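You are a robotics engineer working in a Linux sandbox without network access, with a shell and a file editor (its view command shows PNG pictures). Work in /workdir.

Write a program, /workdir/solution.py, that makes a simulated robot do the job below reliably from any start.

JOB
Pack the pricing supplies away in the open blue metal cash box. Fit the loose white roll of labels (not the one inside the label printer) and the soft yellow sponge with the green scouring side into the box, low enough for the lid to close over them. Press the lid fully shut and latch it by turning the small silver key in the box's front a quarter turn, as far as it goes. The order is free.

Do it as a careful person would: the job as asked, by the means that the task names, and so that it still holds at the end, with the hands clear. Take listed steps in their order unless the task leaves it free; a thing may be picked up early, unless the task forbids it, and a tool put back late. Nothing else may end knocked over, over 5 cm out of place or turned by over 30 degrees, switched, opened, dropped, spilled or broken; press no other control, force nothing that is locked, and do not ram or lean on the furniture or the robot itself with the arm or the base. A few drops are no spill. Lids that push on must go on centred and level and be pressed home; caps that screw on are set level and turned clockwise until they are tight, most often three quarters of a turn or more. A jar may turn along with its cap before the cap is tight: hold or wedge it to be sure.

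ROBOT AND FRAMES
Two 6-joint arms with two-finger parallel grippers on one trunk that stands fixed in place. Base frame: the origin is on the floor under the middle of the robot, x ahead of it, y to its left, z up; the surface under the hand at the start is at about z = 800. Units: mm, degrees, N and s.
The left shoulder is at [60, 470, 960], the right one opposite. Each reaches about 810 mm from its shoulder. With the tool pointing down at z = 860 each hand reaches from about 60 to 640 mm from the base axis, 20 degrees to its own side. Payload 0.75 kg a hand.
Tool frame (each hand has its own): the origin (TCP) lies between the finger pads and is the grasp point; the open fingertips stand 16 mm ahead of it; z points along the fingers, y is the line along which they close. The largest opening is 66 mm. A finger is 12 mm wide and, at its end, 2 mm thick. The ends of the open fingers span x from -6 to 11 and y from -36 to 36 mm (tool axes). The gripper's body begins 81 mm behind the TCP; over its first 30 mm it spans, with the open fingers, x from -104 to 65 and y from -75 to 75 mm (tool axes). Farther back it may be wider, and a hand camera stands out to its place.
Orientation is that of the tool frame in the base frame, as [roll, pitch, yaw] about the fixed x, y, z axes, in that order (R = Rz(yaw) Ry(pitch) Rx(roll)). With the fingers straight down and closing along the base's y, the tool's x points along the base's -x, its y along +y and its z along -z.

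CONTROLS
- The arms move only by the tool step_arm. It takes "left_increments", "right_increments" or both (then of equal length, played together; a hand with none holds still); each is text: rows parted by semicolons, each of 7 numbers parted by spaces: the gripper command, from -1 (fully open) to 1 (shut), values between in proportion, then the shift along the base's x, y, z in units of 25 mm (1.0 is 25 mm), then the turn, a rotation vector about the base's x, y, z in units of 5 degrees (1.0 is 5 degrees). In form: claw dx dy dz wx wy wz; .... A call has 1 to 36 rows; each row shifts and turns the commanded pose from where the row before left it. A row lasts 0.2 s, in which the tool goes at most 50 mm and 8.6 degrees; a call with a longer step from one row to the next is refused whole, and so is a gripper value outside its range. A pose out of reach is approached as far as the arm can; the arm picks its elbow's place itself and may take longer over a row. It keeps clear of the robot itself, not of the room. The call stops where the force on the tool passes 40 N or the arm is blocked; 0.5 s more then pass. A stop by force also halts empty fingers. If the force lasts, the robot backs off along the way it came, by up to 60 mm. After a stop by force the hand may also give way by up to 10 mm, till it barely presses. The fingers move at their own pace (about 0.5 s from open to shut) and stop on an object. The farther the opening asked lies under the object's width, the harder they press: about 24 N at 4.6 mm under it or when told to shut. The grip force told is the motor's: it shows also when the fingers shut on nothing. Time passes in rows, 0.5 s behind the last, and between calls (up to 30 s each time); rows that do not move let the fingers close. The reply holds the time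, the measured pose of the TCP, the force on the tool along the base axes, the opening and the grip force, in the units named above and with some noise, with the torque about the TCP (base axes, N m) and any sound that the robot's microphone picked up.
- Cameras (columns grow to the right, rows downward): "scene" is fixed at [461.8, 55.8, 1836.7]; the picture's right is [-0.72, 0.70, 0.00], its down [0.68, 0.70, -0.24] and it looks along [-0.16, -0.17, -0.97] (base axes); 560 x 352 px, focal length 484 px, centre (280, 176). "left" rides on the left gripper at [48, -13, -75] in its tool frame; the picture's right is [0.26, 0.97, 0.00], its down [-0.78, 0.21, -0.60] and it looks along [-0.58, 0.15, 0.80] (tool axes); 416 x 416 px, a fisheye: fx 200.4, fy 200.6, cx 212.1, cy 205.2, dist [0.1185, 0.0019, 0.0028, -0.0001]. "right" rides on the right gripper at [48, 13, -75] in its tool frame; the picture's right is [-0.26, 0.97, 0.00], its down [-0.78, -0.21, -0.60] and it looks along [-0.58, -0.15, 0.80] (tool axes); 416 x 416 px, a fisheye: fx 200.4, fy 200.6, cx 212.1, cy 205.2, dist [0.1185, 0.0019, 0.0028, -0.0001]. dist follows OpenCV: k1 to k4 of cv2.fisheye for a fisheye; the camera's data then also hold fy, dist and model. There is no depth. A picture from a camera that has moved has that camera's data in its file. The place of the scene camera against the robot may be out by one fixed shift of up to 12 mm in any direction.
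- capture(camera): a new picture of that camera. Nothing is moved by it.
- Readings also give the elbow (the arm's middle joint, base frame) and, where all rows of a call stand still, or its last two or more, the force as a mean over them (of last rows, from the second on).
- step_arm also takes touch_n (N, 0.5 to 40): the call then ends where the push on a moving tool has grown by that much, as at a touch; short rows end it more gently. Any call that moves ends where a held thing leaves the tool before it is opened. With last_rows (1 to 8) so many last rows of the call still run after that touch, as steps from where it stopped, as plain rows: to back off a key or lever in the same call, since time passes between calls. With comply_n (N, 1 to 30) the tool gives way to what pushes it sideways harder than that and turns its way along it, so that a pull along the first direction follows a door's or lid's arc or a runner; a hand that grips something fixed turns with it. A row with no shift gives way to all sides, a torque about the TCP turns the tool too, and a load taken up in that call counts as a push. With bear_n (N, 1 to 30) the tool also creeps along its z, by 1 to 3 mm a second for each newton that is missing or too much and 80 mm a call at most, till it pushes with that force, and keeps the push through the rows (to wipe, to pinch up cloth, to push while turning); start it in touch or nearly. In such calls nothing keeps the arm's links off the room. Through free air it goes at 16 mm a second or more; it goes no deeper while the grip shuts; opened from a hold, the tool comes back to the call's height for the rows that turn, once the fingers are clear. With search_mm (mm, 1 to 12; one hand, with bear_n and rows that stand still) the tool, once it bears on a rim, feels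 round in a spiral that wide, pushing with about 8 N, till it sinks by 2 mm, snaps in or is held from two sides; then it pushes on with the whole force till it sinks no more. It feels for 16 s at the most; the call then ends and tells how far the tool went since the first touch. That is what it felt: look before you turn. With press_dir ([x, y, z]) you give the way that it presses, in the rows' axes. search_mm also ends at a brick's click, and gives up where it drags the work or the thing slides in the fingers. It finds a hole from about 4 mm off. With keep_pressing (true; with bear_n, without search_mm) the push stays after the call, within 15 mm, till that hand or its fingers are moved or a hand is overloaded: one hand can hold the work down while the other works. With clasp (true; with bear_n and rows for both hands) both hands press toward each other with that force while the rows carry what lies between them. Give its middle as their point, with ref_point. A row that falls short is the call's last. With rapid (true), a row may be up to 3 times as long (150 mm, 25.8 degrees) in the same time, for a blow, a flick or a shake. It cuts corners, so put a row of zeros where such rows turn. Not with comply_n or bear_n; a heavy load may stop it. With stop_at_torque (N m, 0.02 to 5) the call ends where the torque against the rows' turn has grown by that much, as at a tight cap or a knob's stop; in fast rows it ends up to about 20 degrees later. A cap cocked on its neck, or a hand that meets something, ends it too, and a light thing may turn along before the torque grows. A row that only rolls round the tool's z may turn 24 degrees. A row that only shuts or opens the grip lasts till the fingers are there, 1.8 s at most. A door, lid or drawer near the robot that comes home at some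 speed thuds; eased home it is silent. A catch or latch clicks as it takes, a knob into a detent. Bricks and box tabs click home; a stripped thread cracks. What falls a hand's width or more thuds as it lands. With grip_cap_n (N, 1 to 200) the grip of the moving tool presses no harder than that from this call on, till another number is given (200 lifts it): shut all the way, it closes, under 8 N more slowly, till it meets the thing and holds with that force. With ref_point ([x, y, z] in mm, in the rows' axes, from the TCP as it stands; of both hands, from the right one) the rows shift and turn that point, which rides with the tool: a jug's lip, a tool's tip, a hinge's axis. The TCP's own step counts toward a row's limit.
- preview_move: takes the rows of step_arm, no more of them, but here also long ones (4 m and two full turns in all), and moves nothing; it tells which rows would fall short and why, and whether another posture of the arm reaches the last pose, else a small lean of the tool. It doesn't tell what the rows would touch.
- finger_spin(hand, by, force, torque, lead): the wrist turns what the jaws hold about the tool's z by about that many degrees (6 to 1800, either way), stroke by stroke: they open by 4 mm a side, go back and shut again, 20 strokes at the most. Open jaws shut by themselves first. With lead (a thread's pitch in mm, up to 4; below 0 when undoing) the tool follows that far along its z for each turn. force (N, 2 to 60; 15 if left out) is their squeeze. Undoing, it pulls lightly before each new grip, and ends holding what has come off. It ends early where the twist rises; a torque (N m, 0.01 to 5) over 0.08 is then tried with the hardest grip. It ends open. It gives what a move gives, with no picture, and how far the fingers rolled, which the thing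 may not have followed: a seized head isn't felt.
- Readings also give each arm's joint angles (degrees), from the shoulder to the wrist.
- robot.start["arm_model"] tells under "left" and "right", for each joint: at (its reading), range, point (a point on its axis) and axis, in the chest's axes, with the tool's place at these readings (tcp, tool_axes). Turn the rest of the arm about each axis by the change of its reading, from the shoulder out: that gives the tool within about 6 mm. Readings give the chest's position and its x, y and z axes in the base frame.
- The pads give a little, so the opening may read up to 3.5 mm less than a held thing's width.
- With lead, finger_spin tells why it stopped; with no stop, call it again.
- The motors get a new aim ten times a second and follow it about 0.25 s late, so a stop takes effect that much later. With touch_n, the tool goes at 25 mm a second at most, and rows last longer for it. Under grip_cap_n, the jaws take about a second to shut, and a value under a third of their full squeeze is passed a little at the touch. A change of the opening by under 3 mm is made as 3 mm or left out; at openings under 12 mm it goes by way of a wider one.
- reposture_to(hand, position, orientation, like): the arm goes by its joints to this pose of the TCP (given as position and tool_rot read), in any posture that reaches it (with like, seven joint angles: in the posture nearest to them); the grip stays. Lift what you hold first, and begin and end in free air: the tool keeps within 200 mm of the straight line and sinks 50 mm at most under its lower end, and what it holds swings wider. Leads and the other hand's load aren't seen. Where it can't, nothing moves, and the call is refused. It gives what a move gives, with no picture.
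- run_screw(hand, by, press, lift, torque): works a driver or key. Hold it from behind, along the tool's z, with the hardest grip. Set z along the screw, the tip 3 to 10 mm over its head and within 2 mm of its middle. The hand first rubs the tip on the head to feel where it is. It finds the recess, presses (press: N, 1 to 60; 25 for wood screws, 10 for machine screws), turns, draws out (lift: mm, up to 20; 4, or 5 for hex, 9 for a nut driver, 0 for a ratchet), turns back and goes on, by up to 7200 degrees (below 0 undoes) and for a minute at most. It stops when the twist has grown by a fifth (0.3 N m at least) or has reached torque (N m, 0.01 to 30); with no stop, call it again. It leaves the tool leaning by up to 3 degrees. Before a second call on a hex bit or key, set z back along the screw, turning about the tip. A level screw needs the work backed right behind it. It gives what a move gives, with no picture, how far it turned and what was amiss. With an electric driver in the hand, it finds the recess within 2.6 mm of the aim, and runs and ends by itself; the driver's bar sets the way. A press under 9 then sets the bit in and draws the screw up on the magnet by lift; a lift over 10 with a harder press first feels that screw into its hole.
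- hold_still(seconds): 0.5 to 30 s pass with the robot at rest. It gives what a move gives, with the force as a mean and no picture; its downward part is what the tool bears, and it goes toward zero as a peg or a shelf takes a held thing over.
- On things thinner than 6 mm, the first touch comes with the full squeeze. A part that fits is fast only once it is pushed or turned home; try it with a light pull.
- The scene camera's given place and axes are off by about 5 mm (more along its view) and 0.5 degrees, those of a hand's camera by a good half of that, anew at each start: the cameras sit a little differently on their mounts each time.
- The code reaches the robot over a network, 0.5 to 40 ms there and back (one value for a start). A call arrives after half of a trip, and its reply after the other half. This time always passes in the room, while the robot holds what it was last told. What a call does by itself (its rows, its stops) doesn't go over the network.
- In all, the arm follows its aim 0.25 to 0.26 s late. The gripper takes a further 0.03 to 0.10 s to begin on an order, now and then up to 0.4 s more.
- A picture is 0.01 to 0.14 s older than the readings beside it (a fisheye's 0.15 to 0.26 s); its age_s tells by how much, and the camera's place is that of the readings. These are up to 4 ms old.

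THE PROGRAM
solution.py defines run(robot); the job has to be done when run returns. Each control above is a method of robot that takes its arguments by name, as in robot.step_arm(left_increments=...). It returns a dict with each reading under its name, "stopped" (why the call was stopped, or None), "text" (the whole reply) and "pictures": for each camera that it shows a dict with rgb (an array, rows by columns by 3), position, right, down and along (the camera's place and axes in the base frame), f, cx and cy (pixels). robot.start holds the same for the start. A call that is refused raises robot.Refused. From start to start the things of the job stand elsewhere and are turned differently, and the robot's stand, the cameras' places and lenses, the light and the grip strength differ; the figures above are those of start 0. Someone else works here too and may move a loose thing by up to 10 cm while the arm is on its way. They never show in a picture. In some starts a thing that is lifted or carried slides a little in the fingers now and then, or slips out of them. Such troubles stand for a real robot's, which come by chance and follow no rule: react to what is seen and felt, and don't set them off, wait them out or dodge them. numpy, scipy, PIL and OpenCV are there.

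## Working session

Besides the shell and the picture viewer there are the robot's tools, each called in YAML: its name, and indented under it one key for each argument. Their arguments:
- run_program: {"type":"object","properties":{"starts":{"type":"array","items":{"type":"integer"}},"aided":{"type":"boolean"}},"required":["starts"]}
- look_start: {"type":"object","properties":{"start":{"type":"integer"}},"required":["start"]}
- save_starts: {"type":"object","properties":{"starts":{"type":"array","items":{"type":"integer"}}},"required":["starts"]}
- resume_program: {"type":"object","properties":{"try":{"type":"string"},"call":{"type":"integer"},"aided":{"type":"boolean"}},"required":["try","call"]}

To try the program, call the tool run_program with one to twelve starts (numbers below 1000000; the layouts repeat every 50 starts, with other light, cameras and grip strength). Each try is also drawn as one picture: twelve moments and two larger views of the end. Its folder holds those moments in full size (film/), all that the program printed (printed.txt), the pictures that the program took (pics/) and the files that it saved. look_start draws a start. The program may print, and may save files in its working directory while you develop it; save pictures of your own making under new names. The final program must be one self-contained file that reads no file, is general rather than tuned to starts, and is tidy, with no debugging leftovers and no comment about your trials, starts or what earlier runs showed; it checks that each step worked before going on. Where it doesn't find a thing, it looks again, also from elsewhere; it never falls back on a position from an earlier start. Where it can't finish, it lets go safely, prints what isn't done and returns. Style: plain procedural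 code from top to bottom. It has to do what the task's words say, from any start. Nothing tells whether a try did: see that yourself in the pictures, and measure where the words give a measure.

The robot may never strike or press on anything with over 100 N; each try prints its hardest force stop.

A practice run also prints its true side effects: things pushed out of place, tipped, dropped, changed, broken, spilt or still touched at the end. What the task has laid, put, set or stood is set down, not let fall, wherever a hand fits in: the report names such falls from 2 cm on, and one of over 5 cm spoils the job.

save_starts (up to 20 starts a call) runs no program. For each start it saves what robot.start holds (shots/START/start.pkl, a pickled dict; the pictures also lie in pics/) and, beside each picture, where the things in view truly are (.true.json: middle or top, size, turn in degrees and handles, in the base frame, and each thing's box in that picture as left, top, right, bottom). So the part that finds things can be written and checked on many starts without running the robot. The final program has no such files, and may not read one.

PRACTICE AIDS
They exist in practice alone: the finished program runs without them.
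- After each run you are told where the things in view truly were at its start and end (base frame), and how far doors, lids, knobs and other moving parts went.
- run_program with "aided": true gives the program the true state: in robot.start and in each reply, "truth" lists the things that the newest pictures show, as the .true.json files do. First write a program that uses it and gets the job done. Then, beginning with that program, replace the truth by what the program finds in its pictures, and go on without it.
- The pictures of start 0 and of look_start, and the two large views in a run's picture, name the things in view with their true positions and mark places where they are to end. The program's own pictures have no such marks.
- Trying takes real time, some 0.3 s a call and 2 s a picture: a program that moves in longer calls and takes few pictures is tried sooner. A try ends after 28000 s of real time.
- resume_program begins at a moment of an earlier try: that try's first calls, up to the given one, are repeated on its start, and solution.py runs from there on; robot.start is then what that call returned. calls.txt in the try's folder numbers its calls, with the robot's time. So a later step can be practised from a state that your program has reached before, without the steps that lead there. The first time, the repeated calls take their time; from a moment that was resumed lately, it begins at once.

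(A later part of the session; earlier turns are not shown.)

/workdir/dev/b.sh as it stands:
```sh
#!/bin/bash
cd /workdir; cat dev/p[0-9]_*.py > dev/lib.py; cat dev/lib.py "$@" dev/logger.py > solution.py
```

```bash
cd /workdir/dev; cat p6_find.py p7_pack.py p8_lid.py
```

```text
# ---------------------------------------------------------------- finding things

def box_from_above(view):
    guess = search_box(view)
    fit = fit_box_from_above(view, guess) if guess else dict(share=0)
    return fit["x"] if fit["share"] > 0.3 else None


def box_has_moved(found):
    """Takes over a place found from above, where it differs from the one believed."""
    if found is None or np.all(np.abs(found[:3] - world["belief"][26:29]) < [14, 14, 4]):
        return False
    world["belief"] = np.concatenate([world["belief"][:26], found[:3], world["belief"][29:]])
    doubt_box(15, 3)
    return True


def box_for(hand):
    """The box as this hand now has it; where its camera can't tell, the scene's camera checks the belief."""
    box = sight_box(look(hand))
    if box is None and box_has_moved(box_from_above(look("scene"))):
        raise Trouble("the box has been moved")
    return box_frame() if box is None else box


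def viewpoints(hand):
    """Reachable poses from which the hand's camera sees the whole box."""
    box, side, poses = box_frame(), arms[hand]["side"], []
    for swing, distance, pitch, roll in ((10, 270, 45, 0), (45, 250, 60, 25), (45, 260, 54, -30), (15, 235, 42, 10),
                                         (55, 300, 52, 0), (35, 310, 46, -20), (60, 330, 48, 25), (25, 340, 42, 10)):
        d = box[:3, :3] @ turn(Z * swing * side) @ turn(Y * pitch) @ X
        T = frame(apply(box, [-10, 0, 0]) - distance * d, axes(d, np.cross(Z, d)) @ turn(Z * roll * side))
        if strain(hand, [T]) < 5:
            poses.append(T)
    if not poses:
        raise Trouble("the box is out of the %s hand's reach" % hand)
    return poses


def table_viewpoints(hand):
    """Reachable poses from which the hand's camera sees the parts of the table on its side."""
    poses = [frame([ahead, -aside * arms[hand]["side"], 1040], axes([0.45, 0, -1], Y))
             for ahead, aside in ((300, 150), (430, 90), (260, 330), (380, 380), (200, 460))]
    return [T for T in poses if angles_for(hand, T) is not None and room(T, 66) > 40]


def take_turn(hand):
    """Puts the other hand away and opens this one."""
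    park(HANDS[hand == "left"])
    if arms[hand]["width"] < 65:
        set_fingers(hand, 66)


def view_box(hand):
    take_turn(hand)
    for T in viewpoints(hand):
        travel(hand, T)
        view = look(hand)
        if sight_box(view) is not None:
            return view
    raise Trouble("the %s hand's camera doesn't make out the box" % hand)


def look_over_table():
    """Takes the scene's picture with both hands away; notes the box and what else stands about."""
    for hand in HANDS:
        park(hand)
    view = world["scene"] = look("scene")
    view["box"] = box_from_above(view)
    box_has_moved(view["box"])
    high, low = view["smooth"].max(2), view["smooth"].min(2)
    clutter = ((high - low) / (high + 20) > 0.35) & (view["blue"] < 0.3)
    view["clutter"] = cv2.GaussianBlur(cv2.dilate(clutter.astype(np.float32), np.ones((7, 7))), (0, 0), 3)
    return view


def find_box():
    """Finds the box, and learns from views of it the errors of both arms and of the scene's camera."""
    found = before = look_over_table()["box"]
    for hand in HANDS:
        for T in table_viewpoints(hand):
            if found is None:
                take_turn(hand)
                travel(hand, T)
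                found = box_from_above(look(hand))
                box_has_moved(found)
    if found is None:
        raise Trouble("the box is nowhere to be seen")
    for hand in HANDS:
        take_turn(hand)
        seen = 0
        for T in viewpoints(hand)[:5]:
            travel(hand, T)
            seen += sight_box(look(hand)) is not None
        if seen < 2:
            raise Trouble("the %s hand's camera doesn't make out the box" % hand)
    place = box_frame()[:3, 3]
    after = look_over_table()["box"]
    if before is not None and after is not None:
        if np.abs(after - before)[:2].max() > 6:
            raise Trouble("the box has been moved")
        world["scene_shift"] += place - after[[0, 1, 3]]
        world["belief"][26:28] = place[:2]


def find_thing(name, view, window):
    thing = (find_roll if name == "roll" else find_sponge)(view, window, box_frame()[2, 3] + 1)
    if thing:
        world["things"][name] = thing
        thing["seen close"] = view["hand"] is not None
    return thing


def in_box(name):
    thing = world["things"].get(name)
    return thing is not None and np.all(np.abs(apply(inv(box_frame()), thing["pose"][:3, 3])[:2]) < [75, 115])


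def table_window():
    x, y = box_frame()[:2, 3]
    return 130, x + 150, y - 560, y + 520


def locate(name):
    """Looks for a thing from above, then with the hands' cameras."""
    view, known = look_over_table(), world["things"].get(name)
    other = "roll" if name == "sponge" else "sponge"
    find_thing(other, view, around(box_frame()[:3, 3], 140) if in_box(other) else table_window())
    thing = find_thing(name, view, table_window())
    if known and known["seen close"] and (thing is None or np.linalg.norm((thing["pose"] - known["pose"])[:2, 3]) < 30):
        thing = world["things"][name] = known
    for hand in HANDS[::-1] if name == "roll" else HANDS:
        for T in table_viewpoints(hand):
            if thing is None:
                take_turn(hand)
                travel(hand, T)
                thing = find_thing(name, look(hand), table_window())
    if thing is None:
        world["things"].pop(name, None)
        raise Trouble("the %s is nowhere to be seen" % name)
    view["clutter"][cover(view, apply(inv(view["camera"]) @ thing["pose"], thing_points(thing)[::4]), 14)] = 0


# ---------------------------------------------------------------- packing

def plan_carry(name):
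    """The hand, the grip and the kind of spot; where no one hand does it well, by way of the table's middle."""
    thing = world["things"][name]
    spots = spots_on_table if thing["shape"] == "on edge" else spots_in_box
    cost, hand, grip = best_carry(name, list(spots(name)))
    if cost > 50 and spots is spots_in_box:
        outside = list(spots_on_table(name))
        first, helper, first_grip = best_carry(name, outside)
        if first < cost - 30:
            world["things"][name] = dict(thing, pose=box_frame() @ best_place(helper, name, first_grip, outside)[1])
            second = best_carry(name, list(spots_in_box(name)))[0]
            world["things"][name] = thing
            if first + second < cost - 20 or hand is None:
                return helper, first_grip, spots_on_table
    if hand is None:
        raise Trouble("no hand can take the %s where it is" % name)
    return hand, grip, spots


def match_turn(seen, pose):
    """The thing's newly seen frame, turned by its symmetry to lie nearest to the former one."""
    change = yaw_of(pose[:3, 0]) - yaw_of(seen["pose"][:3, 0])
    return seen["pose"] @ flat(0, 0, change if seen["shape"] == "round" else 180 * round(change / 180), 0)


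def home_in(hand, name, grip):
    """Brings the open fingers over the thing by the hand's camera, and gives the thing's frame."""
    thing, pose = world["things"][name], best_pick(hand, name, grip)[1]
    travel(hand, hover(thing, pose @ grip, 70))
    for above, within in ((70, 40), (30, 10), (10, 7)):
        settle(hand, hover(thing, pose @ grip, above), 1.5, 2)
        world["things"][name]["seen close"] = False
        seen = find_thing(name, look(hand), around(pose[:3, 3], 90))
        if seen is None or seen["height"] != thing["height"]:
            raise Trouble("the %s is not as it was" % name)
        former, pose = pose, match_turn(seen, pose)
        if np.linalg.norm((pose @ grip - former @ grip)[:3, 3]) > within or pose[:3, 0] @ former[:3, 0] < 0.9:
            raise Trouble("the %s is not where it was" % name)
    settle(hand, hover(thing, pose @ grip, 6), 1.0)
    return pose


def holds(hand):
    arm = arms[hand]
    if arm["load"] and arm["width"] < 4:
        arm["load"] = None
    return arm["load"] is not None


def pick_up(name):
    hand, grip, spots = plan_carry(name)
    take_turn(hand)
    goal = home_in(hand, name, grip) @ grip
    thing = world["things"][name]
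    thing["seen close"] = False
    line(hand, [goal], 4, free=False, rest=2)
    if tool(hand)[2, 3] - goal[2, 3] > 13:
        raise Trouble("the fingers did not go down beside the %s" % name)
    settle(hand, goal, 4, 1)
    held = inv(thing["pose"]) @ tool(hand)
    arms[hand]["load"] = dict(name=name, held=held, spots=spots, taken=tool(hand), hindered=False,
                              points=apply(inv(held), thing_points(thing)))
    set_fingers(hand, 0, SQUEEZE[name])
    if not holds(hand):
        raise Trouble("the fingers shut beside the %s" % name)
    stopped = line(hand, [shifted(goal, CARRY[name] * Z)], 8)["stopped"]
    if not stopped:
        settle(hand, shifted(goal, CARRY[name] * Z), 4, 1)
    if not holds(hand) or stopped:
        raise Trouble("the %s did not come up" % name)


def let_go(hand):
    name = arms[hand]["load"]["name"]
    arms[hand]["load"] = None
    set_fingers(hand, 66)
    raise_hand(hand, CARRY[name] + 5)


def put_down(hand):
    """Sets the load down. If it twice comes to rest too high, it has slid in the fingers and is let go there."""
    load = arms[hand]["load"]
    name, held = load["name"], load["held"]
    spot = best_place(hand, name, held, list(load["spots"](name)))[1]
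    if spot is None:
        put_back(hand)
        raise Trouble("the %s hand reaches no place for the %s" % (hand, name))
    travel(hand, shifted(box_frame() @ spot @ held, CARRY[name] * Z))
    goal = box_for(hand) @ spot @ held
    settle(hand, shifted(goal, (CARRY[name] - 10) * Z), 2, 2)
    stopped = line(hand, [shifted(goal, 22 * Z)], 8)["stopped"] \
        or line(hand, [shifted(goal, -3 * Z)], 4, free=False, rest=2)["stopped"]
    if not holds(hand):
        raise Trouble("the %s has slipped out" % name)
    if (stopped or tool(hand)[2, 3] - goal[2, 3] > 16) and not load["hindered"]:
        load["hindered"] = True
        raise Trouble("the %s did not go down to its place" % name)
    let_go(hand)
    if load["spots"] is spots_in_box:
        world["settled"].add(name)
    del world["things"][name]
    find_thing(name, look(hand), around((goal @ inv(held))[:3, 3], 90))


def put_back(hand):
    load = arms[hand]["load"]
    travel(hand, shifted(load["taken"], CARRY[load["name"]] * Z))
    line(hand, [load["taken"]], 5, free=False, rest=2)
    let_go(hand)


def lies_low_in_box(name):
    thing = world["things"].get(name)
    return in_box(name) and thing["pose"][2, 3] + thing["height"] < box_frame()[2, 3] + HINGE_H + LID_H - 10


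def pack(name):
    """Brings a thing into the box. One that has fallen in is set down anew, once, if the fingers have room."""
    for _ in range(5):
        if not any(map(holds, HANDS)):
            locate(name)
            if lies_low_in_box(name):
                if name in world["settled"] or best_carry(name, list(spots_in_box(name)))[0] > 50:
                    return
                world["settled"].add(name)
            pick_up(name)
        put_down(next(filter(holds, HANDS)))
        if lies_low_in_box(name):
            return
    raise Trouble("the %s doesn't come to lie in the box" % name)


# ---------------------------------------------------------------- the lid

def astride_lid(hand, way, angle, depth):
    """The tool in the box frame, a finger on either side of the lid's side edge, the tips this deep past it."""
    side, lid = -arms[hand]["side"], lid_frame(angle)
    d = turn(Z * -side * way[0]) @ turn(Y * way[1]) @ X
    return tip_at(apply(lid, [-135, BOX_Y * side, LID_H / 2]) + d * depth, axes(d, lid[:3, 2] * -side))


def best_lid_way():
    """The hand, and the swing and pitch from which it comes at the lid."""
    options = []
    for hand in HANDS:
        for way in np.mgrid[50:91:8, 14:29:7].reshape(2, -1).T.tolist():
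            poses = [astride_lid(hand, way, LID_OPEN, -40)]
            poses += [astride_lid(hand, way, angle, 30) for angle in np.linspace(LID_OPEN, 10, 8)]
            cost = strain(hand, [box_frame() @ T for T in poses]) + 0.2 * abs(82 - way[0]) + 0.3 * abs(way[1] - 21)
            options.append((cost + 15 * (hand == "right"), hand, way))
    if np.isinf(min(options)[0]):
        raise Trouble("no hand reaches the lid")
    return min(options)[1:]


def lid_stands_open(view):
    points = apply(box_frame() @ lid_frame(LID_OPEN), [[-a, y, 0] for a in (110, 145) for y in (-70, 0, 70)])
    return sample(view["blue"], project(view, apply(inv(view["camera"]), points))[None]).mean() > 0.4


def lower_lid():
    """Eases the lid down between the fingers, which slip out sideways at the end."""
    hand, way = best_lid_way()
    view_box(hand)
    travel(hand, box_frame() @ astride_lid(hand, way, LID_OPEN, -40))
    box = box_for(hand)
    line(hand, [box @ astride_lid(hand, way, LID_OPEN, 30)], 10)
    arms[hand]["grip"] = 1 - 48 / 33
    for angles, step, rest in ((np.linspace(LID_OPEN, 22, 14), 14, 0), ((16, 10.5), 4, 1)):
        line(hand, [box @ astride_lid(hand, way, angle, 30) for angle in angles], step, free=False, rest=rest)
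    low = box @ astride_lid(hand, way, 10.5, 30)
    back = -unit(low[:3, 2] * [1, 1, 0])
    line(hand, [shifted(low, 26 * back)], 3, free=False, rest=0)
    line(hand, [shifted(low, 60 * back + 10 * Z)], 10, free=False)
    world["lid"] = 0.0
    doubt_box(6, 2)
    raise_hand(hand, 70)
    world["lid"] = LID_OPEN
    take_turn(hand)
    travel(hand, viewpoints(hand)[0])
    if lid_stands_open(look(hand)):
        raise Trouble("the lid did not come along")
    world["lid"] = 0.0


def press_lid():
    """Presses on the lid near its front with shut fingers; their height tells whether it is home."""
    def over_lid(hand, tilt, height):
        return tip_at([-62, -45 * arms[hand]["side"], HINGE_H + LID_H + height], axes(turn(Y * -tilt) @ -Z, Y))

    _, hand, tilt = min((strain(hand, [box_frame() @ over_lid(hand, tilt, z) for z in (-20, 65)]) + 0.3 * tilt
                         + 5 * (hand == "right"), hand, tilt) for hand in HANDS for tilt in (0, 8, 16, 24))
    view_box(hand)
    travel(hand, box_frame() @ over_lid(hand, tilt, 65))
    box = box_for(hand)
    set_fingers(hand, 0)
    line(hand, [box @ over_lid(hand, tilt, 12)], 8)
    line(hand, [box @ over_lid(hand, tilt, -14)], 4, free=False, rest=3)
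    gap = (tool(hand) - box @ over_lid(hand, tilt, 0))[2, 3]
    line(hand, [box @ over_lid(hand, tilt, 55)], 10)
    if gap > 3:
        raise Trouble("the lid stays ajar")
```

```bash
cd /workdir/dev; cat p9_key.py p9_run.py logger.py; cat s.py; cat e16.py e17.py
```

```text
# ---------------------------------------------------------------- the key

def key_viewpoints():
    """Hands and poses from which a camera sees the key low and from aside, against the box's front."""
    options = []
    for hand in HANDS:
        for aside, swing, pitch in np.mgrid[35:66:15, 0:31:15, 26:41:7].reshape(3, -1).T:
            side = -arms[hand]["side"]
            d = turn(Z * -swing * side) @ turn(Y * pitch) @ X
            R = axes(d, np.cross(Z, d))
            eye = KEY + [-105, aside * side, 28 + 1.5 * (pitch - 26)]
            T = box_frame() @ frame(eye - R @ arms[hand]["nominal"][:3, 3], R)
            cost = strain(hand, [T]) + 0.2 * (abs(aside - 50) + swing) + 0.5 * (pitch - 26)
            if np.isfinite(cost) and room(T, 66) > 14:
                options.append((cost + 10 * (np.linalg.norm(tool(hand)[:3, 3] - rest_pose(hand)[:3, 3]) < 40),
                                len(options), hand, T))
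    return [option[2:] for option in sorted(options)]


def key_angle(view, box):
    """The turn of the key by the pale bar that the end of its bow makes before the blue; None if there is none."""
    r, b = view["smooth"][..., 0], view["smooth"][..., 2]
    pale = 1 - np.clip(2 * (b - r) / (b + 25), 0, 1)
    grid = KEY + np.mgrid[-10:-9, -26:26.1:0.5, -26:26.1:0.5][:, 0].transpose(1, 2, 0)
    image = sample(pale, project(view, apply(inv(view["camera"]) @ box, grid)))
    u, v = offsets(0.5, 14)
    scores = []
    for angle in range(-10, 105):
        c, s = np.cos(np.radians(angle)), np.sin(np.radians(angle))
        below, on, above = (mean_over(image, (np.abs(v * c - u * s) < 10) * np.clip(1.2 - np.abs(u * c + v * s - d), 0, 0.5))
                            for d in (-3.5, 0, 3.5))
        scores.append((on - np.maximum(below, above))[30:-30, 30:-30].max())
    scores = cv2.GaussianBlur(np.array(scores)[:, None], (0, 0), 2)
    return int(scores.argmax()) - 10 if scores.max() > 0.25 else None


def read_key():
    for hand, T in key_viewpoints()[:9:3]:
        take_turn(hand)
        travel(hand, T)
        view = look(hand)
        box = sight_box(view)
        angle = key_angle(view, box_frame() if box is None else box)
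        if angle is not None:
            return angle
    raise Trouble("the key can't be made out")


def pinch_key(way, angle, back=0.0):
    """The tool in the box frame, slanting down at the key's bow and rolled with it."""
    pitch, swing, flip = way
    d = turn(Z * swing) @ turn(Y * pitch) @ X
    return tip_at(KEY + [-2.5, 0, 0] + (7 - back) * d, axes(d, flip * np.cross(turn(X * angle) @ Z, d)))


def best_pinch(begin):
    """The hand, and the way in which it comes at the key as low as the table lets it."""
    options = []
    for hand in HANDS:
        for way in np.mgrid[36:49:3, -20:1:10, -1:2:2].reshape(3, -1).T.tolist():
            poses = [pinch_key(way, begin, 70)] + [pinch_key(way, angle) for angle in np.linspace(begin, KEY_END, 12)]
            if min(apply(T, hand_points(20))[:, 2].min() for T in poses) > 11:
                cost = strain(hand, [box_frame() @ T for T in poses + [pinch_key(way, KEY_END, 60)]])
                options.append((cost + way[0] - 0.2 * way[1], hand, way))
    if np.isinf(min(options)[0]):
        raise Trouble("no hand reaches the key")
    return min(options)[1:]


def twist_key(begin, force):
    """Pinches the key's bow and rolls the hand till the key is at its stop."""
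    hand, way = best_pinch(begin)
    view_box(hand)
    travel(hand, box_frame() @ pinch_key(way, begin, 70))
    box = box_for(hand)
    arms[hand]["grip"] = 1 - 28 / 33
    for back, step in ((25, 8), (0, 4)):
        line(hand, [box @ pinch_key(way, begin, back)], step)
        settle(hand, box @ pinch_key(way, begin, back))
    set_fingers(hand, 0, force)
    if arms[hand]["width"] > 1:
        line(hand, [box @ pinch_key(way, angle) for angle in np.linspace(begin, KEY_END, 12)], 10, free=False, rest=2)
    set_fingers(hand, 30)
    doubt_box(6, 2)
    line(hand, [shifted(tool(hand), -60 * tool(hand)[:3, 2])], 8, free=False)


def latch():
    for force in (17, 24, 30):
        angle = read_key()
        if angle >= 89:
            return
        twist_key(max(angle, 0), force)
    if read_key() < 85:
        raise Trouble("the key doesn't go to its stop")


# ---------------------------------------------------------------- the job

def withdraw(hand):
    """Gets a hand away from the work, with what it still holds."""
    arm = arms[hand]
    rise = TABLE + 110 - apply(tool(hand), TIP)[2]
    if arm["load"]:
        set_fingers(hand, 0, SQUEEZE[arm["load"]["name"]])
    if rise > 0 and not holds(hand):
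        set_fingers(hand, min(arm["width"] + 12, 66))
    if rise > 0:
        send(hand, between(arm["aim"], shifted(arm["aim"], rise * Z), 10), 2)
    holds(hand)
    park(hand)


def recover():
    for hand in HANDS:
        withdraw(hand)
    doubt_box(6, 2)
    look_over_table()


def clear_hands():
    for hand in HANDS:
        withdraw(hand)
        if holds(hand):
            put_back(hand)
            park(hand)


def attempt(step, *arguments):
    """Does a step of the job; after a mishap it withdraws, looks anew and tries again. Tells whether it worked."""
    for count in range(TRIES):
        try:
            if count:
                recover()
            step(*arguments)
            return True
        except (Trouble, world["robot"].Refused) as trouble:
            print("Setback: %s." % trouble)
    return False


def run(robot):
    set_up(robot)
    for hand in HANDS:
        look(hand, robot.start["pictures"][hand])
    steps = [("find the box", find_box), ("pack the sponge", pack, "sponge"), ("pack the roll", pack, "roll"),
             ("lower the lid", lower_lid), ("press the lid shut", press_lid), ("turn the key", latch)]
    while steps and attempt(*steps[0][1:]):
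        del steps[0]
    if not attempt(clear_hands):
        steps.append(("take the hands away",))
    if steps:
        print("Not done: %s." % ", ".join(step[0] for step in steps))
    else:
        print("The roll and the sponge are in the box, the lid is shut and the key is turned.")


# ---- dev harness
import pickle as _pk, traceback as _tb, time as _tm
np.set_printoptions(precision=1, suppress=True, linewidth=200)
_LOG=[]; _D=[0]
def dbg(*a):
    print('  '*_D[0]+'#%d'%(len(_LOG)-1),*a,file=open('trace.txt','a'))
class _Rob:
    def __init__(s,r): s._r=r; s.start=r.start; s.Refused=r.Refused; _LOG.append(('start',{},r.start)); s.n=0
    def __getattr__(s,n):
        f=getattr(s._r,n)
        def g(**k):
            r=f(**k); s.n+=1; _LOG.append((n,k,r))
            if n=='step_arm':
                h='left' if 'left_increments' in k else 'right'
                ex=[l for l in r['text'].split('\n') if not l.startswith(('left','right','chest','clock'))]
                if r['stopped'] or 'sound' in r['text'] or 'hear' in r['text']:
                    dbg('CALL',h,'STOP' if r['stopped'] else '',r['stopped'],ex)
            return r
        return g
def _clk(): return next(r['clock'] for n,k,r in _LOG[::-1] if 'clock' in r)
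def TRUTH():
    T={}
    for n,k,r in _LOG:
        for t in r.get('truth',[]) or []: T[t['name']+('_top' if 'top' in t else '')]=t
    return T
def _tr():
    T=TRUTH(); o=[]
    for k,s in (('label roll','R'),('sponge','S'),('cash box','B')):
        if k in T: o.append('%s(%.0f,%.0f,%.0f)'%(s,*T[k]['centre']))
    for k,s in (('cash box lid','L'),('cash box key','K')):
        if k in T and 'now' in T[k]: o.append('%s%.1f'%(s,T[k]['now']))
    return ' '.join(o)
def _s(v):
    if isinstance(v,np.ndarray): return '[%.1f %.1f %.1f y%.0f]'%(*v[:3,3],yaw_of(v[:3,0])) if v.shape==(4,4) else str(v)
    if isinstance(v,dict): return _s(v['pose'])+' h%.0f'%v['height'] if 'pose' in v else (v.get('hand') or 'scene')+':%d'%v.get('idx',-1) if 'smooth' in v else 'dict'
    if isinstance(v,(tuple,list)): return '('+', '.join(map(_s,v[:6]))+')'
    if isinstance(v,float): return '%.1f'%v
    return getattr(v,'__name__',None) or str(v)
def _wrap(name,enter):
    f=globals()[name]
    def g(*a,**k):
        if enter: dbg('>',name,_s(a),'t=%.0f'%_clk()); _D[0]+=1
        try: r=f(*a,**k)
        except Trouble as e:
            if enter: dbg('TROUBLE',e)
            raise
        finally: _D[0]-=enter
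        dbg('<',name,'' if enter else _s(a[:2]),'=',_s(r),'|',_tr()); return r
    globals()[name]=g
for _n in 'find_box pack locate pick_up home_in put_down lower_lid press_lid latch read_key twist_key withdraw'.split(): _wrap(_n,1)
for _n in 'box_from_above sight_box find_thing plan_carry best_lid_way lid_stands_open key_angle best_pinch'.split(): _wrap(_n,0)
_line=line
def line(hand,goals,step=15.0,**o):
    r=_line(hand,goals,step,**o); a=arms[hand]; T=tool(hand)
    if o.get('free') is False or a['load']: dbg('line',hand,'p',T[:3,3],'err',T[:3,3]-goals[-1][:3,3],'rot',turn_of(T[:3,:3]@goals[-1][:3,:3].T),'q',a['q'].round(0),'F',a['force'],'w',a['width'],'g',r[hand+'_grasp_force'])
    return r
_sf=set_fingers
def set_fingers(hand,width,force=200):
    _sf(hand,width,force)
    if width<60: dbg('fingers',hand,width,force,'->',arms[hand]['width'],next(r[hand+'_grasp_force'] for n,k,r in _LOG[::-1] if hand+'_grasp_force' in r))
_VIEWS=[]; _look=look
def look(camera,pic=None):
    v=_look(camera,pic); v['idx']=len(_VIEWS); _VIEWS.append(dict(name=camera,n=world['robot'].n,pic=pic or _LOG[-1][2]['pictures'][camera],camera=v['camera'],free=v['free']>0,box=box_frame(),lid=world['lid'],tool=tool(camera) if camera in HANDS else None,truth=TRUTH())); return v
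_run=run
def run(robot):
    try: _run(_Rob(robot))
    except Exception:
        dbg(_tb.format_exc()); print('CRASH')
    finally:
        dbg('END t=%.0f'%_clk(),'cpu %.0f'%_tm.process_time(),_tr()); _pk.dump(_LOG,open('log.pkl','wb')); _pk.dump(_VIEWS,open('views.pkl','wb'))
import sys,glob,re
for pat in sys.argv[1:]:
  for d in sorted(glob.glob('/workdir/runs/%s*'%pat),key=lambda d:(d.split('/')[-1][:3],int(re.findall(r'start(\d+)',d)[0]))):
    try: L=open(d+'/trace.txt').read().split('\n')
    except OSError: print(d,'no trace'); continue
    o=[]
    for l in L:
        l=l.strip(); n=l.split(' ')[0]
        if 'TROUBLE' in l: 
            t=l.split('TROUBLE')[1].strip()
            if not o or t[:50] not in o[-1]: o.append('%s!%s'%(n,t[:50]))
        elif 'STOP' in l: o.append('%s STOP %s'%(n,re.sub(r'stopped in |\(|hand\)|the ','',l.split('STOP')[1])[:36]))
        elif 'CALL' in l and 'thud' not in l: o.append(n+l.split('None')[1][:40])
        elif 'thud' in l: o.append(n+'thud')
        elif '< plan_carry' in l: o.append(l.split('(')[1][0]+':'+l.split('= (')[1][0]+('~' if 'on_table' in l else ''))
        elif '< key_angle' in l: o.append('K%s/%s'%(l.split(') = ')[1].split(' ')[0],l.split(' K')[-1] if ' K' in l else ''))
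        elif '< best_pinch' in l: o.append(l.split(' = ')[1].split(' |')[0].replace(' ','').replace('eft','').replace('ight',''))
        elif '< sight_box' in l and '= None' in l: o.append(n+'nobox')
        elif '< find_thing' in l and '= None' in l: o.append(n+'no'+l.split('(')[1].split(':')[0].replace(', ','/'))
        elif re.search(r'fingers \w+ 0 9 ',l): o.append('w'+l.split('-> ')[1].replace(' ','/'))
        elif 'END' in l: o.append(l.split('END')[1])
        elif 'Traceback' in l: o.append('CRASH')
    print(d.split('/')[-1],' '.join(o))
def tr_roll():
    for n,k,r in _LOG[::-1]:
        for t in r.get('truth',[]) or []:
            if t['name']=='label roll' and t['centre'][0]<690: return t
def run(robot):
    set_up(robot)
    for hand in HANDS: look(hand, robot.start["pictures"][hand])
    find_box(); locate('roll'); name='roll'
    first=look_over_table()
    pick_up(name); hand=next(filter(holds,HANDS)); load=arms[hand]['load']
    k=int(robot.start['left_position'][0]*10)%4
    where=[(-92,-70),(-76,-70),(-96,-90),(-80,-90)][k]
    spot=best_place(hand,name,load['grip'],[(flat(*where,yaw,FLOOR+40),0) for yaw in range(-150,151,15)])[1]
    spot[2,3]=FLOOR
    travel(hand,shifted(box_frame()@spot@load['held'],CARRY[name]*Z)); settle(hand,shifted(box_frame()@spot@load['held'],CARRY[name]*Z))
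    dbg('DROP',where,_tr()); arms[hand]['load']=None
    set_fingers(hand,66)
    for i in range(3):
        robot.hold_still(seconds=1.0); look('scene'); dbg(tr_roll())
    look_over_table(); t=tr_roll(); dbg(t)
    c=np.array(t['centre'])
    if c[2]<800: return
    for yaw in (0,45,90):
        for above,tilt in ((70,0),(30,20),(12,0)):
            out=yaw_of(c-arms[hand]['shoulder'])+yaw
            T=tip_at([c[0],c[1],861+above],axes(turn(Z*out)@turn(Y*-tilt)@-Z,turn(Z*out)@Y))
            if angles_for(hand,T) is not None and room(T,66,name)>8:
                try: travel(hand,T); look(hand)
                except Trouble as e: dbg(e)
def tr_sp():
    for n,k,r in _LOG[::-1]:
        for t in r.get('truth',[]) or []:
            if t['name']=='sponge': return t
def run(robot):
    set_up(robot)
    for hand in HANDS: look(hand, robot.start["pictures"][hand])
    find_box(); name='sponge'
    rng=np.random.default_rng(int(robot.start['left_position'][0]*10))
    for rep in range(5):
        try:
            locate(name); pick_up(name)
        except Trouble as e:
            dbg('RES fail',e); 
            for h in HANDS: withdraw(h)
            try: locate(name); pick_up(name)
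            except Trouble as e: dbg('RES fail again',e); return
        hand=next(filter(holds,HANDS)); load=arms[hand]['load']
        where=[(-85+rng.uniform(-25,25),rng.uniform(20,110)),(rng.uniform(-80,30),125+rng.uniform(-25,25))][rng.integers(2)]
        spot=best_place(hand,name,load['grip'],[(flat(*where,yaw,FLOOR+40),rng.uniform(0,8)) for yaw in range(-150,151,15)])[1]
        spot[2,3]=FLOOR
        travel(hand,shifted(box_frame()@spot@load['held'],CARRY[name]*Z))
        arms[hand]['load']=None
        set_fingers(hand,66); robot.hold_still(seconds=1.0); look(hand); look_over_table(); t=tr_sp()
        dbg('RES',np.round(where),'view',len(_VIEWS)-1,'rel',np.array(t['centre'])-box_frame()[:3,3],'tilt',t.get('tilt'),'z',np.sort(np.array(t['corners'])[:,2])[[0,-1]])
```

```bash
cd /workdir; dev/b.sh; python -c "import ast;ast.parse(open('solution.py').read())" && echo ok
```

```text
ok
```

run_program:
  starts: [5]
  aided: true

```text
start 5: the program ran to its end; ended at 235 s after 126 calls; force stops 0; side effects: none; picture: runs/041_start5/film.png
truly, at the start (base frame, mm): label roll middle [265.0, -284.0, 831.0], turned 159.0 degrees; cash box top [478.0, 0.0, 803.0], turned -90.0 degrees; sponge middle [423.0, 337.0, 816.0]; cash box lid middle [601.0, 0.0, 933.0], turned to 105.0 degrees (shut 0.0, open 105.0); cash box key middle [381.0, 4.0, 826.0], turned to -0.0 degrees (shut 0.0, open 90.0); cash box middle [471.0, 0.0, 828.0], turned -90.0 degrees; stock card middle [540.0, 220.0, 800.0], turned -90.0 degrees; rubber stamp middle [530.0, -280.0, 839.0], turned -90.0 degrees
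truly, at the end (base frame, mm): label roll middle [468.0, -55.0, 835.0], turned -156.0 degrees; cash box lid middle [467.0, 2.0, 876.0], turned to -0.0 degrees (shut 0.0, open 105.0); cash box key middle [381.0, 4.0, 832.0], turned to 90.0 degrees (shut 0.0, open 90.0); spray bottle middle [525.0, 580.0, 935.0], turned -70.0 degrees; rubber stamp middle [530.0, -280.0, 839.0], turned -90.0 degrees; stock card middle [540.0, 220.0, 800.0], turned -90.0 degrees; measuring jug middle [530.0, -660.0, 872.0], turned 10.0 degrees
truly, parts that move: cash box lid turns from 0 (shut) to 105 (open) degrees: 105 at the start, -0 to 105 on the way, -0 at the end; cash box key turns from 0 (shut) to 90 (open) degrees: -0 at the start, -0 to 90 on the way, 90 at the end; spray bottle trigger turns from 0 (shut) to 20 (open) degrees: -0 at the start, -0 to -0 on the way, -0 at the end; print key slides from 0 (shut) to 3 (open) mm: -0 at the start, -0 to -0 on the way, -0 at the end; clear key slides from 0 (shut) to 3 (open) mm: -0 at the start, -0 to -0 on the way, -0 at the end; power slider slides from 0 (shut) to 16 (open) mm: 0 at the start, 0 to 0 on the way, 0 at the end
The roll and the sponge are in the box, the lid is shut and the key is turned.
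```

run_program:
  starts: [11,17,18,19,20,21,24,25,27,29]
  aided: true

```text
start 11: the program ran to its end; ended at 225 s after 118 calls; force stops 0; side effects: none; picture: runs/042_start11/film.png
truly, at the start (base frame, mm): label roll middle [452.0, -330.0, 831.0], turned 103.0 degrees; cash box top [478.0, 0.0, 803.0], turned -90.0 degrees; sponge middle [479.0, 376.0, 816.0]; cash box lid middle [601.0, 0.0, 933.0], turned to 105.0 degrees (shut 0.0, open 105.0); cash box key middle [381.0, 4.0, 826.0], turned to -0.0 degrees (shut 0.0, open 90.0); cash box middle [471.0, 0.0, 828.0], turned -90.0 degrees; rubber stamp middle [530.0, -280.0, 839.0], turned -90.0 degrees; stock card middle [540.0, 220.0, 800.0], turned -90.0 degrees
truly, at the end (base frame, mm): label roll middle [470.0, -57.0, 835.0], turned 161.0 degrees; cash box lid middle [467.0, 0.0, 876.0], turned to -0.0 degrees (shut 0.0, open 105.0); cash box key middle [381.0, 2.0, 832.0], turned to 90.0 degrees (shut 0.0, open 90.0); spray bottle trigger middle [512.0, 614.0, 1025.0], turned to -0.0 degrees (shut 0.0, open 20.0); spray bottle middle [525.0, 580.0, 935.0], turned -70.0 degrees; rubber stamp middle [530.0, -280.0, 839.0], turned -90.0 degrees; measuring jug middle [530.0, -660.0, 872.0], turned 10.0 degrees; stock card middle [540.0, 220.0, 800.0], turned -90.0 degrees; print key middle [612.0, -516.0, 852.0], slid to -0.0 (shut 0.0, open 3.0)
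truly, parts that move: cash box lid turns from 0 (shut) to 105 (open) degrees: 105 at the start, -0 to 105 on the way, -0 at the end; cash box key turns from 0 (shut) to 90 (open) degrees: -0 at the start, -0 to 90 on the way, 90 at the end; spray bottle trigger turns from 0 (shut) to 20 (open) degrees: -0 at the start, -0 to -0 on the way, -0 at the end; print key slides from 0 (shut) to 3 (open) mm: -0 at the start, -0 to -0 on the way, -0 at the end; label station lid turns from 0 (shut) to 105 (open) degrees: -0 at the start, -0 to -0 on the way, -0 at the end; clear key slides from 0 (shut) to 3 (open) mm: -0 at the start, -0 to -0 on the way, -0 at the end; power slider slides from 0 (shut) to 16 (open) mm: 0 at the start, 0 to 0 on the way, 0 at the end
The roll and the sponge are in the box, the lid is shut and the key is turned.

start 17: the program ran to its end; ended at 227 s after 122 calls; force stops 0; side effects: none; picture: runs/042_start17/film.png
truly, at the start (base frame, mm): label roll middle [457.0, -224.0, 831.0], turned 107.0 degrees; cash box top [478.0, 0.0, 803.0], turned -90.0 degrees; sponge middle [312.0, 167.0, 816.0]; cash box lid middle [601.0, 0.0, 933.0], turned to 105.0 degrees (shut 0.0, open 105.0); cash box key middle [381.0, 4.0, 826.0], turned to -0.0 degrees (shut 0.0, open 90.0); cash box middle [471.0, 0.0, 828.0], turned -90.0 degrees; rubber stamp middle [530.0, -280.0, 839.0], turned -90.0 degrees; stock card middle [540.0, 220.0, 800.0], turned -90.0 degrees
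truly, at the end (base frame, mm): label roll middle [468.0, -70.0, 835.0], turned -180.0 degrees; cash box lid middle [467.0, 1.0, 876.0], turned to -0.0 degrees (shut 0.0, open 105.0); cash box key middle [381.0, 4.0, 832.0], turned to 90.0 degrees (shut 0.0, open 90.0); spray bottle middle [525.0, 580.0, 935.0], turned -70.0 degrees; rubber stamp middle [530.0, -280.0, 839.0], turned -90.0 degrees; measuring jug middle [530.0, -660.0, 872.0], turned 10.0 degrees; print key middle [612.0, -516.0, 852.0], slid to -0.0 (shut 0.0, open 3.0); stock card middle [540.0, 220.0, 800.0], turned -90.0 degrees
truly, parts that move: cash box lid turns from 0 (shut) to 105 (open) degrees: 105 at the start, -0 to 105 on the way, -0 at the end; cash box key turns from 0 (shut) to 90 (open) degrees: -0 at the start, -0 to 90 on the way, 90 at the end; spray bottle trigger turns from 0 (shut) to 20 (open) degrees: -0 at the start, -0 to -0 on the way, -0 at the end; label station lid turns from 0 (shut) to 105 (open) degrees: -0 at the start, -0 to -0 on the way, -0 at the end; print key slides from 0 (shut) to 3 (open) mm: -0 at the start, -0 to -0 on the way, -0 at the end; clear key slides from 0 (shut) to 3 (open) mm: -0 at the start, -0 to -0 on the way, -0 at the end; power slider slides from 0 (shut) to 16 (open) mm: 0 at the start, 0 to 0 on the way, 0 at the end
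The roll and the sponge are in the box, the lid is shut and the key is turned.

start 18: the program ran to its end; ended at 297 s after 153 calls; force stops 0; side effects: none; picture: runs/042_start18/film.png
truly, at the start (base frame, mm): label roll middle [371.0, -166.0, 831.0], turned 2.0 degrees; cash box top [528.0, -50.0, 803.0], turned -90.0 degrees; sponge middle [313.0, 192.0, 816.0]; cash box lid middle [651.0, -50.0, 933.0], turned to 105.0 degrees (shut 0.0, open 105.0); cash box key middle [431.0, -46.0, 826.0], turned to -0.0 degrees (shut 0.0, open 90.0); cash box middle [521.0, -50.0, 828.0], turned -90.0 degrees; rubber stamp middle [580.0, -330.0, 839.0], turned -90.0 degrees
truly, at the end (base frame, mm): cash box lid middle [520.0, -56.0, 876.0], turned to -0.0 degrees (shut 0.0, open 105.0); cash box key middle [433.0, -53.0, 832.0], turned to 90.0 degrees (shut 0.0, open 90.0); spray bottle middle [575.0, 530.0, 935.0], turned -70.0 degrees; rubber stamp middle [580.0, -330.0, 839.0], turned -90.0 degrees
truly, parts that move: cash box lid turns from 0 (shut) to 105 (open) degrees: 105 at the start, -0 to 105 on the way, -0 at the end; cash box key turns from 0 (shut) to 90 (open) degrees: -0 at the start, -0 to 90 on the way, 90 at the end; spray bottle trigger turns from 0 (shut) to 20 (open) degrees: -0 at the start, -0 to -0 on the way, -0 at the end
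The roll and the sponge are in the box, the lid is shut and the key is turned.

start 19: the program ran to its end; ended at 234 s after 124 calls; force stops 0; side effects: none; picture: runs/042_start19/film.png
truly, at the start (base frame, mm): label roll middle [457.0, -364.0, 831.0], turned -123.0 degrees; cash box top [478.0, 0.0, 803.0], turned -90.0 degrees; sponge middle [462.0, 369.0, 816.0]; cash box lid middle [601.0, 0.0, 933.0], turned to 105.0 degrees (shut 0.0, open 105.0); cash box key middle [381.0, 4.0, 826.0], turned to -0.0 degrees (shut 0.0, open 90.0); cash box middle [471.0, 0.0, 828.0], turned -90.0 degrees; rubber stamp middle [530.0, -280.0, 839.0], turned -90.0 degrees; stock card middle [540.0, 220.0, 800.0], turned -90.0 degrees
truly, at the end (base frame, mm): label roll middle [456.0, -71.0, 835.0], turned -48.0 degrees; cash box lid middle [468.0, -1.0, 876.0], turned to -0.0 degrees (shut 0.0, open 105.0); cash box key middle [382.0, 0.0, 832.0], turned to 90.0 degrees (shut 0.0, open 90.0); spray bottle middle [525.0, 580.0, 935.0], turned -70.0 degrees; rubber stamp middle [530.0, -280.0, 839.0], turned -90.0 degrees; measuring jug middle [530.0, -660.0, 872.0], turned 10.0 degrees; stock card middle [540.0, 220.0, 800.0], turned -90.0 degrees; print key middle [612.0, -516.0, 852.0], slid to -0.0 (shut 0.0, open 3.0)
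truly, parts that move: cash box lid turns from 0 (shut) to 105 (open) degrees: 105 at the start, -0 to 105 on the way, -0 at the end; cash box key turns from 0 (shut) to 90 (open) degrees: -0 at the start, -0 to 90 on the way, 90 at the end; print key slides from 0 (shut) to 3 (open) mm: -0 at the start, -0 to -0 on the way, -0 at the end; spray bottle trigger turns from 0 (shut) to 20 (open) degrees: -0 at the start, -0 to -0 on the way, -0 at the end; clear key slides from 0 (shut) to 3 (open) mm: -0 at the start, -0 to -0 on the way, -0 at the end; label station lid turns from 0 (shut) to 105 (open) degrees: -0 at the start, -0 to -0 on the way, -0 at the end; power slider slides from 0 (shut) to 16 (open) mm: 0 at the start, 0 to 0 on the way, 0 at the end
The roll and the sponge are in the box, the lid is shut and the key is turned.

start 20: the program ran to its end; ended at 226 s after 119 calls; force stops 0; side effects: none; picture: runs/042_start20/film.png
truly, at the start (base frame, mm): label roll middle [348.0, -197.0, 831.0], turned -120.0 degrees; cash box top [478.0, 0.0, 803.0], turned -90.0 degrees; sponge middle [390.0, 295.0, 816.0]; cash box lid middle [601.0, 0.0, 933.0], turned to 105.0 degrees (shut 0.0, open 105.0); cash box key middle [381.0, 4.0, 826.0], turned to -0.0 degrees (shut 0.0, open 90.0); cash box middle [471.0, 0.0, 828.0], turned -90.0 degrees; rubber stamp middle [530.0, -280.0, 839.0], turned -90.0 degrees; stock card middle [540.0, 220.0, 800.0], turned -90.0 degrees
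truly, at the end (base frame, mm): label roll middle [469.0, -72.0, 835.0], turned -76.0 degrees; cash box lid middle [467.0, 0.0, 876.0], turned to -0.0 degrees (shut 0.0, open 105.0); cash box key middle [381.0, 3.0, 832.0], turned to 90.0 degrees (shut 0.0, open 90.0); spray bottle middle [525.0, 580.0, 935.0], turned -70.0 degrees; rubber stamp middle [530.0, -280.0, 839.0], turned -90.0 degrees; measuring jug middle [530.0, -660.0, 872.0], turned 10.0 degrees; stock card middle [540.0, 220.0, 800.0], turned -90.0 degrees; print key middle [612.0, -516.0, 852.0], slid to -0.0 (shut 0.0, open 3.0)
truly, parts that move: cash box lid turns from 0 (shut) to 105 (open) degrees: 105 at the start, -0 to 105 on the way, -0 at the end; cash box key turns from 0 (shut) to 90 (open) degrees: -0 at the start, -0 to 90 on the way, 90 at the end; spray bottle trigger turns from 0 (shut) to 20 (open) degrees: -0 at the start, -0 to -0 on the way, -0 at the end; label station lid turns from 0 (shut) to 105 (open) degrees: -0 at the start, -0 to -0 on the way, -0 at the end; print key slides from 0 (shut) to 3 (open) mm: -0 at the start, -0 to -0 on the way, -0 at the end; clear key slides from 0 (shut) to 3 (open) mm: -0 at the start, -0 to -0 on the way, -0 at the end
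The roll and the sponge are in the box, the lid is shut and the key is turned.

start 21: the program ran to its end; ended at 227 s after 122 calls; force stops 0; side effects: none; picture: runs/042_start21/film.png
truly, at the start (base frame, mm): label roll middle [250.0, -182.0, 831.0], turned -4.0 degrees; cash box top [478.0, 0.0, 803.0], turned -90.0 degrees; sponge middle [310.0, 178.0, 816.0]; cash box lid middle [601.0, 0.0, 933.0], turned to 105.0 degrees (shut 0.0, open 105.0); cash box key middle [381.0, 4.0, 826.0], turned to -0.0 degrees (shut 0.0, open 90.0); cash box middle [471.0, 0.0, 828.0], turned -90.0 degrees; rubber stamp middle [530.0, -280.0, 839.0], turned -90.0 degrees; stock card middle [540.0, 220.0, 800.0], turned -90.0 degrees
truly, at the end (base frame, mm): label roll middle [467.0, -69.0, 835.0], turned 25.0 degrees; cash box lid middle [467.0, 1.0, 876.0], turned to -0.0 degrees (shut 0.0, open 105.0); cash box key middle [381.0, 3.0, 832.0], turned to 90.0 degrees (shut 0.0, open 90.0); spray bottle middle [525.0, 580.0, 935.0], turned -70.0 degrees; rubber stamp middle [530.0, -280.0, 839.0], turned -90.0 degrees; measuring jug middle [530.0, -660.0, 872.0], turned 10.0 degrees; stock card middle [540.0, 220.0, 800.0], turned -90.0 degrees; print key middle [612.0, -516.0, 852.0], slid to -0.0 (shut 0.0, open 3.0)
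truly, parts that move: cash box lid turns from 0 (shut) to 105 (open) degrees: 105 at the start, -0 to 105 on the way, -0 at the end; cash box key turns from 0 (shut) to 90 (open) degrees: -0 at the start, -0 to 90 on the way, 90 at the end; spray bottle trigger turns from 0 (shut) to 20 (open) degrees: -0 at the start, -0 to -0 on the way, -0 at the end; print key slides from 0 (shut) to 3 (open) mm: -0 at the start, -0 to -0 on the way, -0 at the end
The roll and the sponge are in the box, the lid is shut and the key is turned.

start 24: the program ran to its end; ended at 223 s after 117 calls; force stops 0; side effects: none; picture: runs/042_start24/film.png
truly, at the start (base frame, mm): label roll middle [405.0, -194.0, 831.0], turned -148.0 degrees; cash box top [478.0, 0.0, 803.0], turned -90.0 degrees; sponge middle [305.0, 300.0, 816.0]; cash box lid middle [601.0, 0.0, 933.0], turned to 105.0 degrees (shut 0.0, open 105.0); cash box key middle [381.0, 4.0, 826.0], turned to -0.0 degrees (shut 0.0, open 90.0); cash box middle [471.0, 0.0, 828.0], turned -90.0 degrees; rubber stamp middle [530.0, -280.0, 839.0], turned -90.0 degrees
truly, at the end (base frame, mm): label roll middle [467.0, -69.0, 835.0], turned -104.0 degrees; cash box lid middle [467.0, 1.0, 876.0], turned to -0.0 degrees (shut 0.0, open 105.0); cash box key middle [381.0, 3.0, 832.0], turned to 90.0 degrees (shut 0.0, open 90.0); spray bottle middle [525.0, 580.0, 935.0], turned -70.0 degrees; rubber stamp middle [530.0, -280.0, 839.0], turned -90.0 degrees; measuring jug middle [530.0, -660.0, 872.0], turned 10.0 degrees; stock card middle [540.0, 220.0, 800.0], turned -90.0 degrees; print key middle [612.0, -516.0, 852.0], slid to -0.0 (shut 0.0, open 3.0)
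truly, parts that move: cash box lid turns from 0 (shut) to 105 (open) degrees: 105 at the start, -0 to 105 on the way, -0 at the end; cash box key turns from 0 (shut) to 90 (open) degrees: -0 at the start, -0 to 90 on the way, 90 at the end; print key slides from 0 (shut) to 3 (open) mm: -0 at the start, -0 to -0 on the way, -0 at the end; spray bottle trigger turns from 0 (shut) to 20 (open) degrees: -0 at the start, -0 to -0 on the way, -0 at the end; clear key slides from 0 (shut) to 3 (open) mm: -0 at the start, -0 to -0 on the way, -0 at the end; power slider slides from 0 (shut) to 16 (open) mm: 0 at the start, 0 to 0 on the way, 0 at the end; label station lid turns from 0 (shut) to 105 (open) degrees: -0 at the start, -0 to -0 on the way, -0 at the end
The roll and the sponge are in the box, the lid is shut and the key is turned.

start 25: the program ran to its end; ended at 229 s after 122 calls; force stops 0; side effects: none; picture: runs/042_start25/film.png
truly, at the start (base frame, mm): label roll middle [315.0, -129.0, 831.0], turned 92.0 degrees; cash box top [478.0, 50.0, 803.0], turned -90.0 degrees; sponge middle [410.0, 427.0, 816.0]; cash box lid middle [601.0, 50.0, 933.0], turned to 105.0 degrees (shut 0.0, open 105.0); cash box key middle [381.0, 54.0, 826.0], turned to -0.0 degrees (shut 0.0, open 90.0); cash box middle [471.0, 50.0, 828.0], turned -90.0 degrees; stock card middle [540.0, 270.0, 800.0], turned -90.0 degrees; rubber stamp middle [530.0, -230.0, 839.0], turned -90.0 degrees
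truly, at the end (base frame, mm): label roll middle [485.0, -28.0, 835.0], turned 77.0 degrees; cash box lid middle [467.0, 51.0, 876.0], turned to -0.0 degrees (shut 0.0, open 105.0); cash box key middle [380.0, 53.0, 832.0], turned to 90.0 degrees (shut 0.0, open 90.0); measuring jug middle [530.0, -610.0, 872.0], turned 10.0 degrees; spray bottle middle [525.0, 630.0, 935.0], turned -70.0 degrees; stock card middle [540.0, 270.0, 800.0], turned -90.0 degrees; rubber stamp middle [530.0, -230.0, 839.0], turned -90.0 degrees; print key middle [612.0, -466.0, 852.0], slid to -0.0 (shut 0.0, open 3.0); power slider middle [601.0, -529.0, 856.0], slid to 0.0 (shut 0.0, open 16.0); clear key middle [612.0, -498.0, 852.0], slid to -0.0 (shut 0.0, open 3.0)
truly, parts that move: cash box lid turns from 0 (shut) to 105 (open) degrees: 105 at the start, -0 to 105 on the way, -0 at the end; cash box key turns from 0 (shut) to 90 (open) degrees: -0 at the start, -0 to 90 on the way, 90 at the end; power slider slides from 0 (shut) to 16 (open) mm: 0 at the start, 0 to 0 on the way, 0 at the end; clear key slides from 0 (shut) to 3 (open) mm: -0 at the start, -0 to -0 on the way, -0 at the end; spray bottle trigger turns from 0 (shut) to 20 (open) degrees: -0 at the start, -0 to -0 on the way, -0 at the end; label station lid turns from 0 (shut) to 105 (open) degrees: -0 at the start, -0 to -0 on the way, -0 at the end; print key slides from 0 (shut) to 3 (open) mm: -0 at the start, -0 to -0 on the way, -0 at the end
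The roll and the sponge are in the box, the lid is shut and the key is turned.

start 27: the program ran to its end; ended at 221 s after 113 calls; force stops 0; side effects: none; picture: runs/042_start27/film.png
truly, at the start (base frame, mm): label roll middle [254.0, -252.0, 831.0], turned -157.0 degrees; cash box top [478.0, 0.0, 803.0], turned -90.0 degrees; sponge middle [501.0, 329.0, 816.0]; cash box lid middle [601.0, 0.0, 933.0], turned to 105.0 degrees (shut 0.0, open 105.0); cash box key middle [381.0, 4.0, 826.0], turned to -0.0 degrees (shut 0.0, open 90.0); cash box middle [471.0, 0.0, 828.0], turned -90.0 degrees; rubber stamp middle [530.0, -280.0, 839.0], turned -90.0 degrees; stock card middle [540.0, 220.0, 800.0], turned -90.0 degrees
truly, at the end (base frame, mm): label roll middle [472.0, -58.0, 835.0], turned -97.0 degrees; cash box lid middle [466.0, 1.0, 876.0], turned to -0.0 degrees (shut 0.0, open 105.0); cash box key middle [380.0, 3.0, 832.0], turned to 90.0 degrees (shut 0.0, open 90.0); spray bottle middle [525.0, 580.0, 935.0], turned -70.0 degrees; rubber stamp middle [530.0, -280.0, 839.0], turned -90.0 degrees; measuring jug middle [530.0, -660.0, 872.0], turned 10.0 degrees; print key middle [612.0, -516.0, 852.0], slid to -0.0 (shut 0.0, open 3.0); stock card middle [541.0, 220.0, 800.0], turned -90.0 degrees
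truly, parts that move: cash box lid turns from 0 (shut) to 105 (open) degrees: 105 at the start, -0 to 105 on the way, -0 at the end; cash box key turns from 0 (shut) to 90 (open) degrees: -0 at the start, -0 to 90 on the way, 90 at the end; spray bottle trigger turns from 0 (shut) to 20 (open) degrees: -0 at the start, -0 to -0 on the way, -0 at the end; print key slides from 0 (shut) to 3 (open) mm: -0 at the start, -0 to -0 on the way, -0 at the end; clear key slides from 0 (shut) to 3 (open) mm: -0 at the start, -0 to -0 on the way, -0 at the end; power slider slides from 0 (shut) to 16 (open) mm: 0 at the start, 0 to 0 on the way, 0 at the end
The roll and the sponge are in the box, the lid is shut and the key is turned.

start 29: the program ran to its end; ended at 225 s after 113 calls; force stops 0; side effects: none; picture: runs/042_start29/film.png
truly, at the start (base frame, mm): label roll middle [449.0, -285.0, 831.0], turned 125.0 degrees; cash box top [478.0, 0.0, 803.0], turned -90.0 degrees; sponge middle [447.0, 273.0, 816.0]; cash box lid middle [601.0, 0.0, 933.0], turned to 105.0 degrees (shut 0.0, open 105.0); cash box key middle [381.0, 4.0, 826.0], turned to -0.0 degrees (shut 0.0, open 90.0); cash box middle [471.0, 0.0, 828.0], turned -90.0 degrees; rubber stamp middle [530.0, -280.0, 839.0], turned -90.0 degrees; stock card middle [540.0, 220.0, 800.0], turned -90.0 degrees
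truly, at the end (base frame, mm): label roll middle [471.0, -73.0, 835.0], turned -131.0 degrees; cash box lid middle [469.0, -1.0, 876.0], turned to -0.0 degrees (shut 0.0, open 105.0); cash box key middle [383.0, 1.0, 832.0], turned to 90.0 degrees (shut 0.0, open 90.0); spray bottle middle [525.0, 580.0, 935.0], turned -70.0 degrees; rubber stamp middle [530.0, -280.0, 839.0], turned -90.0 degrees; measuring jug middle [530.0, -660.0, 872.0], turned 10.0 degrees; stock card middle [540.0, 220.0, 800.0], turned -90.0 degrees; print key middle [612.0, -516.0, 852.0], slid to -0.0 (shut 0.0, open 3.0)
truly, parts that move: cash box lid turns from 0 (shut) to 105 (open) degrees: 105 at the start, -0 to 105 on the way, -0 at the end; cash box key turns from 0 (shut) to 90 (open) degrees: -0 at the start, -0 to 90 on the way, 90 at the end; spray bottle trigger turns from 0 (shut) to 20 (open) degrees: -0 at the start, -0 to -0 on the way, -0 at the end; label station lid turns from 0 (shut) to 105 (open) degrees: -0 at the start, -0 to -0 on the way, -0 at the end; print key slides from 0 (shut) to 3 (open) mm: -0 at the start, -0 to -0 on the way, -0 at the end; clear key slides from 0 (shut) to 3 (open) mm: -0 at the start, -0 to -0 on the way, -0 at the end
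The roll and the sponge are in the box, the lid is shut and the key is turned.
```

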